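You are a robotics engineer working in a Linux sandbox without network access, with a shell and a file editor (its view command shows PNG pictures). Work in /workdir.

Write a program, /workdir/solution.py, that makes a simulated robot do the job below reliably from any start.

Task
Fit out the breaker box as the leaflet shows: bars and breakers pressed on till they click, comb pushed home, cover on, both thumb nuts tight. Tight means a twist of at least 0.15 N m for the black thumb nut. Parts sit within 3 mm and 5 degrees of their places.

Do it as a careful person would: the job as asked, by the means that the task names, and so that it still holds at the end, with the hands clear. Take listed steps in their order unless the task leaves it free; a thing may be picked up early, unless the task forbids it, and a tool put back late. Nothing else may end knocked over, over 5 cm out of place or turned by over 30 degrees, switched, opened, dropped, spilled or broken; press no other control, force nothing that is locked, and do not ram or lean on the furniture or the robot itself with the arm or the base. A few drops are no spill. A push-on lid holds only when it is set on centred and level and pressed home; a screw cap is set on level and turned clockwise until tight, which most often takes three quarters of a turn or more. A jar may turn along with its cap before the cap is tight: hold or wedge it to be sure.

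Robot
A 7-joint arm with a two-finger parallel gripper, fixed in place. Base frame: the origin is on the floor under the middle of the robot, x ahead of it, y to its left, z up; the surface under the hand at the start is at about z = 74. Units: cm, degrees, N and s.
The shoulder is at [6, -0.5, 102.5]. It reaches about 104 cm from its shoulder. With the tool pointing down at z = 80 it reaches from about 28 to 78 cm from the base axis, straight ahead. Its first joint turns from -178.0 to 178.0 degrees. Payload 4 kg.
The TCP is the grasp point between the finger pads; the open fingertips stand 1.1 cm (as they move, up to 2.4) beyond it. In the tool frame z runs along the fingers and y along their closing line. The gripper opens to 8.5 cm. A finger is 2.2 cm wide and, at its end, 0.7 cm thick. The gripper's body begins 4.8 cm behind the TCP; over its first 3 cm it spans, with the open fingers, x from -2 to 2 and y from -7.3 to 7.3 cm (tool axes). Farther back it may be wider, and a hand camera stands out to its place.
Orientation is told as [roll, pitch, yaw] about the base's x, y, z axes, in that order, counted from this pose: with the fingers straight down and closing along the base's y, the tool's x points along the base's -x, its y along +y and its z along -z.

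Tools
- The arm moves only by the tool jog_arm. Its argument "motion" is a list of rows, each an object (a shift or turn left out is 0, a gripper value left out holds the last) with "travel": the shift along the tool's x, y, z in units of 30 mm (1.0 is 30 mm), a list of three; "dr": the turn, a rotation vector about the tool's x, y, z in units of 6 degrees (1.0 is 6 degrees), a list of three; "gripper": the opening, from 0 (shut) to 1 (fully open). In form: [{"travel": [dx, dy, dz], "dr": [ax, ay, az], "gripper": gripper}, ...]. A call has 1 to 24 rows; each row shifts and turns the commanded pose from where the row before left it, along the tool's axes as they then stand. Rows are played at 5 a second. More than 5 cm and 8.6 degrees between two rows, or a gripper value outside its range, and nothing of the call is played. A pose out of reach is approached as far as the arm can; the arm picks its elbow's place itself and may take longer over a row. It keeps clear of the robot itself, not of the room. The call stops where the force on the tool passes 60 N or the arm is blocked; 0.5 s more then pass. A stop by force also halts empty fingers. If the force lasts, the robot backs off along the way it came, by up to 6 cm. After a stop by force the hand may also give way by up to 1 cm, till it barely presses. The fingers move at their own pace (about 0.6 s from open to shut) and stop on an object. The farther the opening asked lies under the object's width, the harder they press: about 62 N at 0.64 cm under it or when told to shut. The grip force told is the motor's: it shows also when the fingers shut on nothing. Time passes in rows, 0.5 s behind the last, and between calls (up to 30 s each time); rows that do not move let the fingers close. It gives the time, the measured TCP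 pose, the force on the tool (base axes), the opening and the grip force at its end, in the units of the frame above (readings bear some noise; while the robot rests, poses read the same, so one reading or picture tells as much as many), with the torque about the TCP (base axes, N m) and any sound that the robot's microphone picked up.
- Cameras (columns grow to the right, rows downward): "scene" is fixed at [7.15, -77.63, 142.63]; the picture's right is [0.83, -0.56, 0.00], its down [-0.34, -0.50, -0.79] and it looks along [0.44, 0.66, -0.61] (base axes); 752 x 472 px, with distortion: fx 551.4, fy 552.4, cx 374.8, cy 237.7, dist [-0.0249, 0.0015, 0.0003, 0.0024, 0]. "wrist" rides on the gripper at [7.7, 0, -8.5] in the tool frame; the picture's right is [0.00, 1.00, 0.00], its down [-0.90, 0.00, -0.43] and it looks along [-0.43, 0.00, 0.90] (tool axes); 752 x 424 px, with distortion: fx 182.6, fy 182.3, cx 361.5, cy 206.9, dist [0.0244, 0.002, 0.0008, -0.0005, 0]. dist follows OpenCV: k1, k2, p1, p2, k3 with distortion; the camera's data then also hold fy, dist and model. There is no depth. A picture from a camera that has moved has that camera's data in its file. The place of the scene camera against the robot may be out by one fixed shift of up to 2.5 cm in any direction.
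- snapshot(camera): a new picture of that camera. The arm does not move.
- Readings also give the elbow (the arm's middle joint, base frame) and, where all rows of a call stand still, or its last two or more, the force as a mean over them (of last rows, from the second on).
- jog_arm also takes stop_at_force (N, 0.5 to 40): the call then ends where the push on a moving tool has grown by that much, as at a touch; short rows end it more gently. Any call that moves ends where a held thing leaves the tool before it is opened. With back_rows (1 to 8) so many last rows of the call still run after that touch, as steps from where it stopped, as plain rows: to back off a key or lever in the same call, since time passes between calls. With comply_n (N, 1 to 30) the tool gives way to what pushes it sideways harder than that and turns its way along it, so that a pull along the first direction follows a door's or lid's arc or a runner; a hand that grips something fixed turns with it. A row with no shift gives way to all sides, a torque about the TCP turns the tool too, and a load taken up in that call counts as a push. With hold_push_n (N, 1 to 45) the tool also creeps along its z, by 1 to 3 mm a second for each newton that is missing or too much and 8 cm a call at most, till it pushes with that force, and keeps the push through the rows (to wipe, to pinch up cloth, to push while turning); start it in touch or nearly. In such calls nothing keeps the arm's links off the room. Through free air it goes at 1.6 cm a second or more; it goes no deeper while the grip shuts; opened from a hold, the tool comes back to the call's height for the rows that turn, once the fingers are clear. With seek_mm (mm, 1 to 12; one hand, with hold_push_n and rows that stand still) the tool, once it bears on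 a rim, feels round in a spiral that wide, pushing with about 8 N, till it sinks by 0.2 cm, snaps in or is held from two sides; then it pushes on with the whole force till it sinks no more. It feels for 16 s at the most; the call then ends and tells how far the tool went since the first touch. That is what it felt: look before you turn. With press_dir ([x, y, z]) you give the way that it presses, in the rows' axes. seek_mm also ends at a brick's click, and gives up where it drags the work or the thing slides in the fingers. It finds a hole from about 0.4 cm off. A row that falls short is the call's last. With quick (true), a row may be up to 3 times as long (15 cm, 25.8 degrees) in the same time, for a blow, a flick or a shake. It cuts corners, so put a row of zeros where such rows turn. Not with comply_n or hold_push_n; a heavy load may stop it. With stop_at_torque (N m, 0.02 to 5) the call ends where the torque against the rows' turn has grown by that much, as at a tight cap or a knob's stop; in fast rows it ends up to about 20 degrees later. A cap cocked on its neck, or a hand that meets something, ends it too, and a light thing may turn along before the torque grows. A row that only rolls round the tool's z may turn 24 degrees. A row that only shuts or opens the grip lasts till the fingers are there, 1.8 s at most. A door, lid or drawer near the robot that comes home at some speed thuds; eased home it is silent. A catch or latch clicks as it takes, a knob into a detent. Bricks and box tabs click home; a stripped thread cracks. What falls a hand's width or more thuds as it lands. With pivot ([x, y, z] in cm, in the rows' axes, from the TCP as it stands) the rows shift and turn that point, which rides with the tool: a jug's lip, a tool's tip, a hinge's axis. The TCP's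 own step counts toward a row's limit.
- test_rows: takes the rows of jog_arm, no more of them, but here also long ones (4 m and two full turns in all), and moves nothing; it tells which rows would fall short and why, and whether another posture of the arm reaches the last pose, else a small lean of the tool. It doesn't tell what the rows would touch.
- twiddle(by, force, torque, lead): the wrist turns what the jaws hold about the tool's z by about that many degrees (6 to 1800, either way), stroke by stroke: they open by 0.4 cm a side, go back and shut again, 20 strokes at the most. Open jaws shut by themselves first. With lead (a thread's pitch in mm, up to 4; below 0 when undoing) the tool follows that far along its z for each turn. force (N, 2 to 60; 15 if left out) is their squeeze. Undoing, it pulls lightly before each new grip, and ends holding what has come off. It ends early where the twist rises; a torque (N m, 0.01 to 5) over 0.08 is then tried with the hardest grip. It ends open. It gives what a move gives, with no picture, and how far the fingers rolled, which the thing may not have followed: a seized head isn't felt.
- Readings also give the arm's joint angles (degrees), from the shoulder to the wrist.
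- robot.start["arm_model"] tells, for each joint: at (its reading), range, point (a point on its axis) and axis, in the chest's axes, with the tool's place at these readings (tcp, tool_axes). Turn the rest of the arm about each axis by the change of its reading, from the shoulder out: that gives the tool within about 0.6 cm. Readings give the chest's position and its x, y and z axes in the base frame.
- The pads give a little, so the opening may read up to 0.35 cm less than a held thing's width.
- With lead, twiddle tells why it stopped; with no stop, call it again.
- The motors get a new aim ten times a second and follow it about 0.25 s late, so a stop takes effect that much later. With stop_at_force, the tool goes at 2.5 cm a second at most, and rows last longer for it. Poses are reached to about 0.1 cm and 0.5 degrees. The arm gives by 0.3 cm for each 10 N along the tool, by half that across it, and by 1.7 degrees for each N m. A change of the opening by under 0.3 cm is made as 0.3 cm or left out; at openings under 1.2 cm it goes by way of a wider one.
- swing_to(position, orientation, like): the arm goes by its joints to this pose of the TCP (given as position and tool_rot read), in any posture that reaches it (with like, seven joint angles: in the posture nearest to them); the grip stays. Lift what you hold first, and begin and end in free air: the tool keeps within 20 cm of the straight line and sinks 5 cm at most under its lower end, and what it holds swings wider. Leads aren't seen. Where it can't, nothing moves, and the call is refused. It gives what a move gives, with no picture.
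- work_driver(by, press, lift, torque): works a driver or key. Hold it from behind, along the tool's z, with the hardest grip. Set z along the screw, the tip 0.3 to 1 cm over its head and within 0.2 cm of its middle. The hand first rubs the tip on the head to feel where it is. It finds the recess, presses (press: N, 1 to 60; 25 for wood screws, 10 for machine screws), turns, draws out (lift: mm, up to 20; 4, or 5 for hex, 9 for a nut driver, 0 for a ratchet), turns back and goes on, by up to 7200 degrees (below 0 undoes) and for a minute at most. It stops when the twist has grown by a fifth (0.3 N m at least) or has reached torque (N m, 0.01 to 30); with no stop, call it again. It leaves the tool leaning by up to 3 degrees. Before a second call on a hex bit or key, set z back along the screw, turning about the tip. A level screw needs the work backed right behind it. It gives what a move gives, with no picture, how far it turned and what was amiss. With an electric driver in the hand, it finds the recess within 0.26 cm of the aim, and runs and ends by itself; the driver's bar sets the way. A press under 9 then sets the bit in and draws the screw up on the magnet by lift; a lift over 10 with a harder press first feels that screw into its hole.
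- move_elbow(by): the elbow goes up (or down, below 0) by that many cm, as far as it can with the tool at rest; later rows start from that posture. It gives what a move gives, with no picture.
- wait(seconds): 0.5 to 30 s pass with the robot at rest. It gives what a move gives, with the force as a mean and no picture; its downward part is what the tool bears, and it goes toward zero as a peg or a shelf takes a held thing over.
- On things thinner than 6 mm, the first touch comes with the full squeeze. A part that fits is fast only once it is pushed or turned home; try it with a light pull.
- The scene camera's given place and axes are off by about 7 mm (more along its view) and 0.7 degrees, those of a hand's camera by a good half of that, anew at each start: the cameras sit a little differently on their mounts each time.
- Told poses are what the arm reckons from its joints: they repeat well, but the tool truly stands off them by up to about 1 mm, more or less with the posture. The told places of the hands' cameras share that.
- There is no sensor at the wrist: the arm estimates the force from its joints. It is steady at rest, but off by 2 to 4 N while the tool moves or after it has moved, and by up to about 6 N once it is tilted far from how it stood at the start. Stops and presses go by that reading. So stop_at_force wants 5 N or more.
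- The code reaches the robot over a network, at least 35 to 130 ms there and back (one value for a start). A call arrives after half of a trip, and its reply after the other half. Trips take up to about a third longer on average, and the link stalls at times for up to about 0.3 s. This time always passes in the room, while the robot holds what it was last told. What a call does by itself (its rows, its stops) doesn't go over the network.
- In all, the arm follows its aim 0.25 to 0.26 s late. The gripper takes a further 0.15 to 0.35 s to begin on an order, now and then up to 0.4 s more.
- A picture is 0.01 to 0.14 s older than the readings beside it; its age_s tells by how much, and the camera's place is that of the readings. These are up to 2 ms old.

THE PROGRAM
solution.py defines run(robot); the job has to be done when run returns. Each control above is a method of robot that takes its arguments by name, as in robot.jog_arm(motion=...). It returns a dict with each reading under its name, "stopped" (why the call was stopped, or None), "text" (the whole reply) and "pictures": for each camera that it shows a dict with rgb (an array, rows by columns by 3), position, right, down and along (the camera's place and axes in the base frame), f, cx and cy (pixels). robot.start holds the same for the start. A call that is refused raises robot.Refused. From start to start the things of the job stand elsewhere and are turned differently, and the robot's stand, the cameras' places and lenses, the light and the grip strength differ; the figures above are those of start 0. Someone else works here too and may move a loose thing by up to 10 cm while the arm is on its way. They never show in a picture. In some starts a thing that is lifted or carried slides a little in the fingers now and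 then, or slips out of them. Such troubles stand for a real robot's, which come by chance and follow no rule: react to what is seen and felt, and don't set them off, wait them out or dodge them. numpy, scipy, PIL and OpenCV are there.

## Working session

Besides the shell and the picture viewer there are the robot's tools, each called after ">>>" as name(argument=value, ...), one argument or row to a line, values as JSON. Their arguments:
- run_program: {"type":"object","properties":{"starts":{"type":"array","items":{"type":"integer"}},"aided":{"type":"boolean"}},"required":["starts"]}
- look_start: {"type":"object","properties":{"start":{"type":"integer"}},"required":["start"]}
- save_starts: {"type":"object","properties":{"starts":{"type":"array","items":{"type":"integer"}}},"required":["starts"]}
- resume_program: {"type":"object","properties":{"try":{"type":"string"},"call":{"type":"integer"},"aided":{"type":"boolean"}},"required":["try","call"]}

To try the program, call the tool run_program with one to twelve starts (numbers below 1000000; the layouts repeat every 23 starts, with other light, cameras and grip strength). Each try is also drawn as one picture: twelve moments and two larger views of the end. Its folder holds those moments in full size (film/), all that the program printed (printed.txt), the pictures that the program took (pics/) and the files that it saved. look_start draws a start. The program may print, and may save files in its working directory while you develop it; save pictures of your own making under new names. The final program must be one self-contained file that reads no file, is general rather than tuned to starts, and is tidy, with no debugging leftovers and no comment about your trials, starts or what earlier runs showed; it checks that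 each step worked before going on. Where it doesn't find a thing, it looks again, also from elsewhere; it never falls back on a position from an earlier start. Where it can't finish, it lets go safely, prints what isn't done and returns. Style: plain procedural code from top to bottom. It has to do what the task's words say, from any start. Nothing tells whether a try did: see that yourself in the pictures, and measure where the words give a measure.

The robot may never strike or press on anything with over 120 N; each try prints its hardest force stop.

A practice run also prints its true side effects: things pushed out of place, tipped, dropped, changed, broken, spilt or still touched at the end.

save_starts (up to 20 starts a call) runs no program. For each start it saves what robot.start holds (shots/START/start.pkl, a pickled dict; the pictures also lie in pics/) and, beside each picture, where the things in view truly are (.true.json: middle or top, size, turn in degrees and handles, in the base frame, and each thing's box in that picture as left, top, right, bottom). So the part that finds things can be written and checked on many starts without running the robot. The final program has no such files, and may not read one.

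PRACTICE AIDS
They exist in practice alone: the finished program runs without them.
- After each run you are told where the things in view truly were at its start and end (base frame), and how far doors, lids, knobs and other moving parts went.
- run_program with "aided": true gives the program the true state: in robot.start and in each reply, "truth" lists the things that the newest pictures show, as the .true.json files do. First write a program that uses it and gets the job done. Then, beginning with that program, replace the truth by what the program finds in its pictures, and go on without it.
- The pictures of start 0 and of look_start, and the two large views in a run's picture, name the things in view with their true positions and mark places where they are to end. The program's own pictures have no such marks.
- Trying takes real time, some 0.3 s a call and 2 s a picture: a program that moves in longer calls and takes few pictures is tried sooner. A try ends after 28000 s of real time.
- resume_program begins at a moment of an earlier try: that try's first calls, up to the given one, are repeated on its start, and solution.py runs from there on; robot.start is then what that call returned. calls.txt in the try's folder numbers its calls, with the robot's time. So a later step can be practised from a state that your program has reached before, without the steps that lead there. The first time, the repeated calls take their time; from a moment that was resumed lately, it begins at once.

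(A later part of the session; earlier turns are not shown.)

>>> run_program(
  starts=[0,20],
  aided=true,
)

```text
start 0: the program ran to its end; ended at 44 s after 35 calls; force stops 0; side effects: none; picture: runs/020_start0/film.png
truly, at the start (base frame, cm): breaker box base middle [57.6, -17.8, 77.8], turned -94.0 degrees; orange comb busbar middle [49.7, 29.7, 74.8], turned -12.0 degrees; breaker box cover middle [58.5, -45.0, 76.7], turned -90.0 degrees; red main switch middle [62.0, 2.4, 77.5], turned -86.0 degrees; earth leakage unit middle [61.7, 9.8, 77.5], turned -82.0 degrees; white breaker middle [49.8, 12.1, 77.5], turned -96.0 degrees; grey breaker middle [54.5, -3.2, 77.5], turned -84.0 degrees; grey breaker middle [51.7, 22.1, 77.5], turned -92.0 degrees; black breaker middle [50.9, 5.8, 77.5], turned -90.0 degrees; blue neutral bar middle [62.5, 33.3, 74.7], turned 179.0 degrees; green earth bar middle [60.8, 22.9, 74.7], turned -112.0 degrees; black thumb nut middle [45.4, -26.1, 74.7], turned 73.0 degrees; black thumb nut middle [47.2, -33.2, 74.7], turned 113.0 degrees; leaflet middle [77.6, 31.0, 87.3], turned 90.0 degrees
truly, at the end (base frame, cm): breaker box base middle [57.6, -17.8, 77.8], turned -94.0 degrees; orange comb busbar middle [49.7, 29.7, 74.8], turned -12.0 degrees; breaker box cover middle [58.5, -45.0, 76.7], turned -90.0 degrees; red main switch middle [62.0, 2.4, 77.5], turned -86.0 degrees; earth leakage unit middle [61.7, 9.8, 77.5], turned -82.0 degrees; white breaker middle [49.8, 12.1, 77.5], turned -96.0 degrees; grey breaker middle [54.5, -3.2, 77.5], turned -84.0 degrees; grey breaker middle [51.7, 22.1, 77.5], turned -92.0 degrees; black breaker middle [50.9, 5.8, 77.5], turned -90.0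 degrees; blue neutral bar middle [62.5, 33.3, 74.7], turned 179.0 degrees; green earth bar middle [60.8, 22.9, 74.7], turned -112.0 degrees; black thumb nut middle [45.4, -26.1, 74.7], turned 73.0 degrees; black thumb nut middle [47.2, -33.2, 74.7], turned 113.0 degrees; leaflet middle [77.6, 31.0, 87.3], turned 90.0 degrees
w': 113.0, 'tilt': 0, 'foot_top_z': [74.0, 75.4]}, {'name': 'leaflet', 'centre': [77.6, 31.0, 87.3], 'size': [42.0, 19.3, 26.5], 'yaw': 90.0, 'tilt': 0, 'foot_top_z': [74.0, 100.5]}], 'pictures': {}} {'stopped': None, 'text': 'would fall short: row 2 (row 2: joint 4 at its end (1 is at the shoulder); short by 19.7 cm and 0.0 degrees; no clear posture reaches the last pose from here)', 'would fall short': 'row 2 (row 2: joint 4 at its end (1 is at the shoulder); short by 19.7 cm and 0.0 degrees; no clear posture reaches the last pose from here)', 'truth': [{'name': 'breaker box base', 'centre': [57.6, -17.8, 77.8], 'size': [22.0, 16.0, 7.6], 'yaw': -94.0, 'tilt': 0, 'foot_top_z': [74.0, 81.5]}, {'name': 'orange comb busbar', 'centre': [49.7, 29.7, 74.8], 'size': [11.0, 2.1, 1.6], 'yaw': -12.0, 'tilt': 0, 'foot_top_z': [74.0, 75.6]}, {'name': 'breaker box cover', 'centre': [58.5, -45.0, 76.7], 'size': [22.0, 16.0, 5.5], 'yaw': -90.0, 'tilt': 0, 'foot_top_z': [74.0, 79.5]}, {'name': 'red main switch', 'centre': [62.0, 2.4, 77.5], 'size': [3.6, 8.0, 7.1], 'yaw': -86.0, 'tilt': 0, 'foot_top_z': [74.0, 81.1]}, {'name': 'earth leakage unit', 'centre': [61.7, 9.8, 77.5], 'size': [3.6, 8.0, 7.1], 'yaw': -82.0, 'tilt': 0, 'foot_top_z': [74.0, 81.1]}, {'name': 'white breaker', 'centre': [49.8, 12.1, 77.5], 'size': [1.8, 8.0, 7.1], 'yaw': -96.0, 'tilt': 0, 'foot_top_z': [74.0, 81.1]}, {'name': 'grey breaker', 'centre': [54.5, -3.2, 77.5], 'size': [1.8, 8.0, 7.1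], 'yaw': -84.0, 'tilt': 0, 'foot_top_z': [74.0, 81.1]}, {'name': 'grey breaker', 'centre': [51.7, 22.1, 77.5], 'size': [1.8, 8.0, 7.1], 'yaw': -92.0, 'tilt': 0, 'foot_top_z': [74.0, 81.1]}, {'name': 'black breaker', 'centre': [50.9, 5.8, 77.5], 'size': [1.8, 8.0, 7.1], 'yaw': -90.0, 'tilt': 0, 'foot_top_z': [74.0, 81.1]}, {'name': 'blue neutral bar', 'centre': [62.5, 33.3, 74.7], 'size': [5.6, 1.4, 2.2], 'yaw': 179.0, 'tilt': 90, 'foot_top_z': [74.0, 75.4]}, {'name': 'green earth bar', 'centre': [60.8, 22.9, 74.7], 'size': [5.6, 1.4, 2.2], 'yaw': -112.0, 'tilt': 90, 'foot_top_z': [74.0, 75.4]}, {'name': 'black thumb nut', 'centre': [45.4, -26.1, 74.7], 'size': [2.5, 2.4, 1.4], 'yaw': 73.0, 'tilt': 0, 'foot_top_z': [74.0, 75.4]}, {'name': 'black thumb nut', 'centre': [47.2, -33.2, 74.7], 'size': [2.5, 2.4, 1.4], 'yaw': 113.0, 'tilt': 0, 'foot_top_z': [74.0, 75.4]}, {'name': 'leaflet', 'centre': [77.6, 31.0, 87.3], 'size': [42.0, 19.3, 26.5], 'yaw': 90.0, 'tilt': 0, 'foot_top_z': [74.0, 100.5]}], 'pictures': {}}

start 20: the program ran to its end; ended at 46 s after 35 calls; force stops 0; side effects: none; picture: runs/020_start20/film.png
truly, at the start (base frame, cm): breaker box base middle [73.5, -14.0, 77.8], turned -90.0 degrees; orange comb busbar middle [65.5, 25.0, 74.8], turned 7.0 degrees; breaker box cover middle [70.8, -47.4, 76.7], turned 95.0 degrees; red main switch middle [77.0, 2.4, 77.5], turned -93.0 degrees; earth leakage unit middle [77.0, 11.2, 77.5], turned -116.0 degrees; white breaker middle [66.0, 12.9, 77.5], turned -101.0 degrees; grey breaker middle [66.8, 2.0, 77.5], turned -95.0 degrees; grey breaker middle [64.9, 18.1, 77.5], turned -75.0 degrees; black breaker middle [65.1, 6.2, 77.5], turned -95.0 degrees; blue neutral bar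 middle [66.6, 32.7, 74.7], turned 100.0 degrees; green earth bar middle [74.2, 21.7, 74.7], turned 95.0 degrees; black thumb nut middle [69.6, -29.6, 74.7], turned 101.0 degrees; black thumb nut middle [62.1, -27.9, 74.7], turned 97.0 degrees
truly, at the end (base frame, cm): breaker box base middle [73.5, -14.0, 77.8], turned -90.0 degrees; orange comb busbar middle [65.5, 25.0, 74.8], turned 7.0 degrees; breaker box cover middle [70.8, -47.4, 76.7], turned 95.0 degrees; red main switch middle [77.0, 2.4, 77.5], turned -93.0 degrees; earth leakage unit middle [77.0, 11.2, 77.5], turned -116.0 degrees; white breaker middle [66.0, 12.9, 77.5], turned -101.0 degrees; grey breaker middle [66.8, 2.0, 77.5], turned -95.0 degrees; grey breaker middle [64.9, 18.1, 77.5], turned -75.0 degrees; black breaker middle [65.1, 6.2, 77.5], turned -95.0 degrees; blue neutral bar middle [66.6, 32.7, 74.7], turned 100.0 degrees; green earth bar middle [74.2, 21.7, 74.7], turned 95.0 degrees; black thumb nut middle [69.6, -29.6, 74.7], turned 101.0 degrees; black thumb nut middle [62.1, -27.9, 74.7], turned 97.0 degrees; leaflet middle [92.6, 31.0, 87.3], turned 90.0 degrees
 'yaw': 97.0, 'tilt': 0, 'foot_top_z': [74.0, 75.4]}, {'name': 'leaflet', 'centre': [92.6, 31.0, 87.3], 'size': [42.0, 19.3, 26.5], 'yaw': 90.0, 'tilt': 0, 'foot_top_z': [74.0, 100.5]}], 'pictures': {}} {'stopped': None, 'text': 'would fall short: row 2 (row 2: joint 4 at its end (1 is at the shoulder); short by 38.0 cm and 0.0 degrees; no clear posture reaches the last pose from here)', 'would fall short': 'row 2 (row 2: joint 4 at its end (1 is at the shoulder); short by 38.0 cm and 0.0 degrees; no clear posture reaches the last pose from here)', 'truth': [{'name': 'breaker box base', 'centre': [73.5, -14.0, 77.8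], 'size': [22.0, 16.0, 7.6], 'yaw': -90.0, 'tilt': 0, 'foot_top_z': [74.0, 81.5]}, {'name': 'orange comb busbar', 'centre': [65.5, 25.0, 74.8], 'size': [11.0, 2.1, 1.6], 'yaw': 7.0, 'tilt': 0, 'foot_top_z': [74.0, 75.6]}, {'name': 'breaker box cover', 'centre': [70.8, -47.4, 76.7], 'size': [22.0, 16.0, 5.5], 'yaw': 95.0, 'tilt': 0, 'foot_top_z': [74.0, 79.5]}, {'name': 'red main switch', 'centre': [77.0, 2.4, 77.5], 'size': [3.6, 8.0, 7.1], 'yaw': -93.0, 'tilt': 0, 'foot_top_z': [74.0, 81.1]}, {'name': 'earth leakage unit', 'centre': [77.0, 11.2, 77.5], 'size': [3.6, 8.0, 7.1], 'yaw': -116.0, 'tilt': 0, 'foot_top_z': [74.0, 81.1]}, {'name': 'white breaker', 'centre': [66.0, 12.9, 77.5], 'size': [1.8, 8.0, 7.1], 'yaw': -101.0, 'tilt': 0, 'foot_top_z': [74.0, 81.1]}, {'name': 'grey breaker', 'centre': [66.8, 2.0, 77.5], 'size': [1.8, 8.0, 7.1], 'yaw': -95.0, 'tilt': 0, 'foot_top_z': [74.0, 81.1]}, {'name': 'grey breaker', 'centre': [64.9, 18.1, 77.5], 'size': [1.8, 8.0, 7.1], 'yaw': -75.0, 'tilt': 0, 'foot_top_z': [74.0, 81.1]}, {'name': 'black breaker', 'centre': [65.1, 6.2, 77.5], 'size': [1.8, 8.0, 7.1], 'yaw': -95.0, 'tilt': 0, 'foot_top_z': [74.0, 81.1]}, {'name': 'blue neutral bar', 'centre': [66.6, 32.7, 74.7], 'size': [5.6, 1.4, 2.2], 'yaw': 100.0, 'tilt': 90, 'foot_top_z': [74.0, 75.4]}, {'name': 'green earth bar', 'centre': [74.2, 21.7, 74.7], 'size': [5.6, 1.4, 2.2], 'yaw': 95.0, 'tilt': 90, 'foot_top_z': [74.0, 75.4]}, {'name': 'black thumb nut', 'centre': [69.6, -29.6, 74.7], 'size': [2.5, 2.4, 1.4], 'yaw': 101.0, 'tilt': 0, 'foot_top_z': [74.0, 75.4]}, {'name': 'black thumb nut', 'centre': [62.1, -27.9, 74.7], 'size': [2.5, 2.4, 1.4], 'yaw': 97.0, 'tilt': 0, 'foot_top_z': [74.0, 75.4]}, {'name': 'leaflet', 'centre': [92.6, 31.0, 87.3], 'size': [42.0, 19.3, 26.5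], 'yaw': 90.0, 'tilt': 0, 'foot_top_z': [74.0, 100.5]}], 'pictures': {}}
```

```bash
cd /workdir; grep -h real runs/020_start*/printed.txt | cut -c1-200; grep -h stop\  runs/020_start*/printed.txt | cut -c1-200; ls -la --time-style=full-iso runs/020_start0 runs/020_start20 runs/020_start0/pics | cut -c30- | head -60; ls -la --time-style=full-iso runs/007_start0 runs/019_start0| cut -c30-; nproc; uptime
```

```text
real 157.54372882843018 (np.float64(42.076936675570856), np.float64(31.44588367338402), np.float64(30.950014539576546)) 102.47 6.0
real 159.95681858062744 (np.float64(42.069790824295765), np.float64(31.441343800798336), np.float64(30.950016155084636)) 102.48 6.0
stop out of reach, approached as far as the arm can


 4096 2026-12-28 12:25:16.139447111 +0000 .
 4096 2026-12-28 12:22:19.219440644 +0000 ..
  635 1970-01-01 00:00:00.000000000 +0000 calls.txt
 4096 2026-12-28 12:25:16.131447110 +0000 film
43230 1970-01-01 00:00:00.000000000 +0000 film.png
 4096 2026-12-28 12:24:57.741203918 +0000 pics
 4511 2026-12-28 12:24:59.434868467 +0000 printed.txt
 8806 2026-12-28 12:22:18.996977650 +0000 solution.py
90744 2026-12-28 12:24:57.763446439 +0000 views.pkl



96 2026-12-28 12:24:57.741203918 +0000 .
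96 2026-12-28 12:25:16.139447111 +0000 ..
73 1970-01-01 00:00:00.000000000 +0000 000_scene.json
61 1970-01-01 00:00:00.000000000 +0000 000_scene.png
70 1970-01-01 00:00:00.000000000 +0000 000_wrist.json
46 1970-01-01 00:00:00.000000000 +0000 000_wrist.png
75 1970-01-01 00:00:00.000000000 +0000 004_wrist.json
55 1970-01-01 00:00:00.000000000 +0000 004_wrist.png
74 1970-01-01 00:00:00.000000000 +0000 006_wrist.json
30 1970-01-01 00:00:00.000000000 +0000 006_wrist.png
75 1970-01-01 00:00:00.000000000 +0000 008_wrist.json
25 1970-01-01 00:00:00.000000000 +0000 008_wrist.png
72 1970-01-01 00:00:00.000000000 +0000 013_wrist.json
67 1970-01-01 00:00:00.000000000 +0000 013_wrist.png
73 1970-01-01 00:00:00.000000000 +0000 015_wrist.json
90 1970-01-01 00:00:00.000000000 +0000 015_wrist.png
70 1970-01-01 00:00:00.000000000 +0000 017_wrist.json
56 1970-01-01 00:00:00.000000000 +0000 017_wrist.png
73 1970-01-01 00:00:00.000000000 +0000 020_wrist.json
15 1970-01-01 00:00:00.000000000 +0000 020_wrist.png
73 1970-01-01 00:00:00.000000000 +0000 022_wrist.json
91 1970-01-01 00:00:00.000000000 +0000 022_wrist.png
73 1970-01-01 00:00:00.000000000 +0000 024_wrist.json
33 1970-01-01 00:00:00.000000000 +0000 024_wrist.png
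74 1970-01-01 00:00:00.000000000 +0000 028_wrist.json
21 1970-01-01 00:00:00.000000000 +0000 028_wrist.png
70 1970-01-01 00:00:00.000000000 +0000 031_wrist.json
84 1970-01-01 00:00:00.000000000 +0000 031_wrist.png
71 1970-01-01 00:00:00.000000000 +0000 033_wrist.json
59 1970-01-01 00:00:00.000000000 +0000 033_wrist.png
72 1970-01-01 00:00:00.000000000 +0000 035_wrist.json
36 1970-01-01 00:00:00.000000000 +0000 035_wrist.png
72 1970-01-01 00:00:00.000000000 +0000 038_wrist.json
52 1970-01-01 00:00:00.000000000 +0000 038_wrist.png
72 1970-01-01 00:00:00.000000000 +0000 040_wrist.json
10 1970-01-01 00:00:00.000000000 +0000 040_wrist.png



 4096 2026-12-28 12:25:17.943447176 +0000 .
 4096 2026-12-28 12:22:19.219440644 +0000 ..
  635 1970-01-01 00:00:00.000000000 +0000 calls.txt
 4096 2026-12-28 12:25:17.927447176 +0000 film
74004 1970-01-01 00:00:00.000000000 +0000 film.png
 4096 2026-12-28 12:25:00.154746434 +0000 pics
 4454 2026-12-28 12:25:01.820269645 +0000 printed.txt


 4096 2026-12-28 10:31:55.699198560 +0000 .
 4096 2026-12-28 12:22:19.219440644 +0000 ..
 6263 1970-01-01 00:00:00.000000000 +0000 calls.txt
 4096 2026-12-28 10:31:55.455198551 +0000 film
79029 1970-01-01 00:00:00.000000000 +0000 film.png
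 4096 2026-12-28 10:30:51.039704784 +0000 pics
13778 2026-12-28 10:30:51.063196198 +0000 printed.txt
12054 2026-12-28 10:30:49.679196147 +0000 shots.pkl
 5698 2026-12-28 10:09:10.518833161 +0000 solution.py



4096 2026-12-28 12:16:44.403428407 +0000 .
4096 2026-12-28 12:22:19.219440644 +0000 ..
1677 1970-01-01 00:00:00.000000000 +0000 calls.txt
4096 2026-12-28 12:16:44.387428406 +0000 film
1318 1970-01-01 00:00:00.000000000 +0000 film.png
4096 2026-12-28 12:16:12.670033085 +0000 pics
2464 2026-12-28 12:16:12.683427248 +0000 printed.txt
3508 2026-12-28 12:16:01.131426825 +0000 shots.pkl
6745 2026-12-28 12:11:09.101146229 +0000 solution.py
2
 12:25:28 up  2:50,  0 users,  load average: 0.01, 0.02, 0.00
```

```bash
cd /workdir
python - <<'E'
import pickle,cv2,numpy as np
L=pickle.load(open('runs/020_start20/views.pkl','rb'))
ims=[cv2.resize(d['rgb'][:260,:,::-1],None,fx=.65,fy=.65,interpolation=cv2.INTER_AREA) for d in L]
cv2.imwrite('v/a.png',np.vstack([np.hstack(ims[i:i+3]) for i in range(0,15,3)]))
for s in(0,20):
  for d in pickle.load(open(f'runs/020_start{s}/views.pkl','rb'))[2:10]: print(d['tag'],d['position'],d['q'])
E
```

```text
over [ 52.97 -24.97 118.06] [-24.9  15.2  15.8  85.1 -14.7  69.2  43.4]
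cal [ 54.59 -17.83 105.99] [  6.1  30.4  29.1  82.2 -14.6  71.5 -65.8]
cal [ 57.49 -17.83  94.01] [  3.9  41.6  25.6  86.3 -19.7  56.8 -62.9]
cal [ 57.56 -17.89  94.03] [-21.3  34.4   1.3  97.   -0.9  48.5  23. ]
cal [ 54.46 -17.9  106.03] [-22.6  22.2   1.7  92.3  -0.6  65.4  24.2]
cal [ 54.59 -17.82 106.07] [-37.1  37.2 -17.8  68.7  10.9  75.8 110.1]
cal [ 57.69 -17.84  94.  ] [-34.6  47.3 -16.   72.6  13.4  62.  107.1]
part [ 52.41 -59.06 101.1 ] [-56.7  72.7   8.8   1.3  -8.9 105.6  56.6]
over [ 52.88 -25.13 118.04] [ -8.2  16.9  39.2  85.8 -22.5  71.3  50.6]
cal [ 70.44 -14.02 106.01] [  8.   56.4  50.1  37.9 -39.9  96.4 -69.6]
cal [ 73.52 -14.05  94.04] [  8.1  65.8  49.   40.4 -43.5  85.8 -68.6]
cal [ 73.33 -14.13  94.03] [  1.2  53.1  32.6  64.1 -27.5  69.9  29.8]
cal [ 70.31 -14.14 106.15] [  2.1  43.2  35.7  61.  -23.9  82.2  28.5]
cal [ 69.43 -13.7  105.98] [-15.3  58.4  16.9  24.7 -14.3  97.8 112.5]
cal [ 73.43 -14.06  94.07] [-15.3  69.8  15.6  21.3 -14.4  89.6 110.9]
part [ 62.42 -50.73 101.09] [-45.1  71.3  30.7   4.3 -30.2 105.1  47.4]
```

View /workdir/v/a.png

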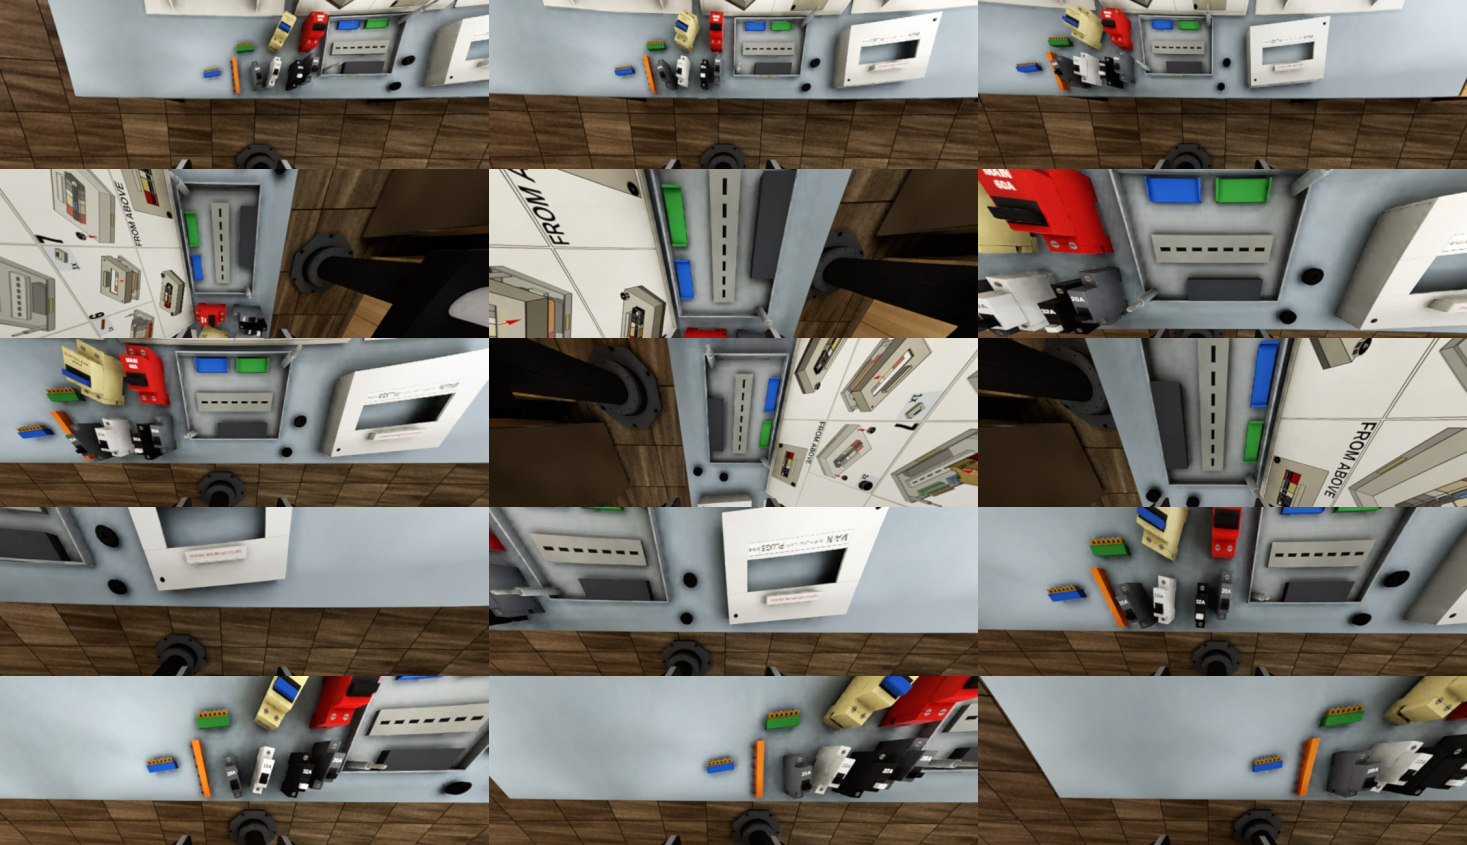

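```bash
cd /workdir; ls; ls src runs
```

```text
body.py
c0.py
c1.py
c2.py
crop.py
dev_survey.py
g1.py
g2.py
g3.py
gfit.py
mont.py
pics
runs
shots
solution.py
src
start0
t.py
tab.py
v
vis0.py
xlib.py
runs:
002_start1
004_start0
005_start0
006_start0
007_start0
008_start0
009_start0
010_start0
011_start0
012_start0
013_start0
014_start0
015_start0
016_start0
017_start0
018_start0
019_start0
020_start0
020_start20

src:
10_geom.py
20_models.py
30_vision.py
40_arm.py
```

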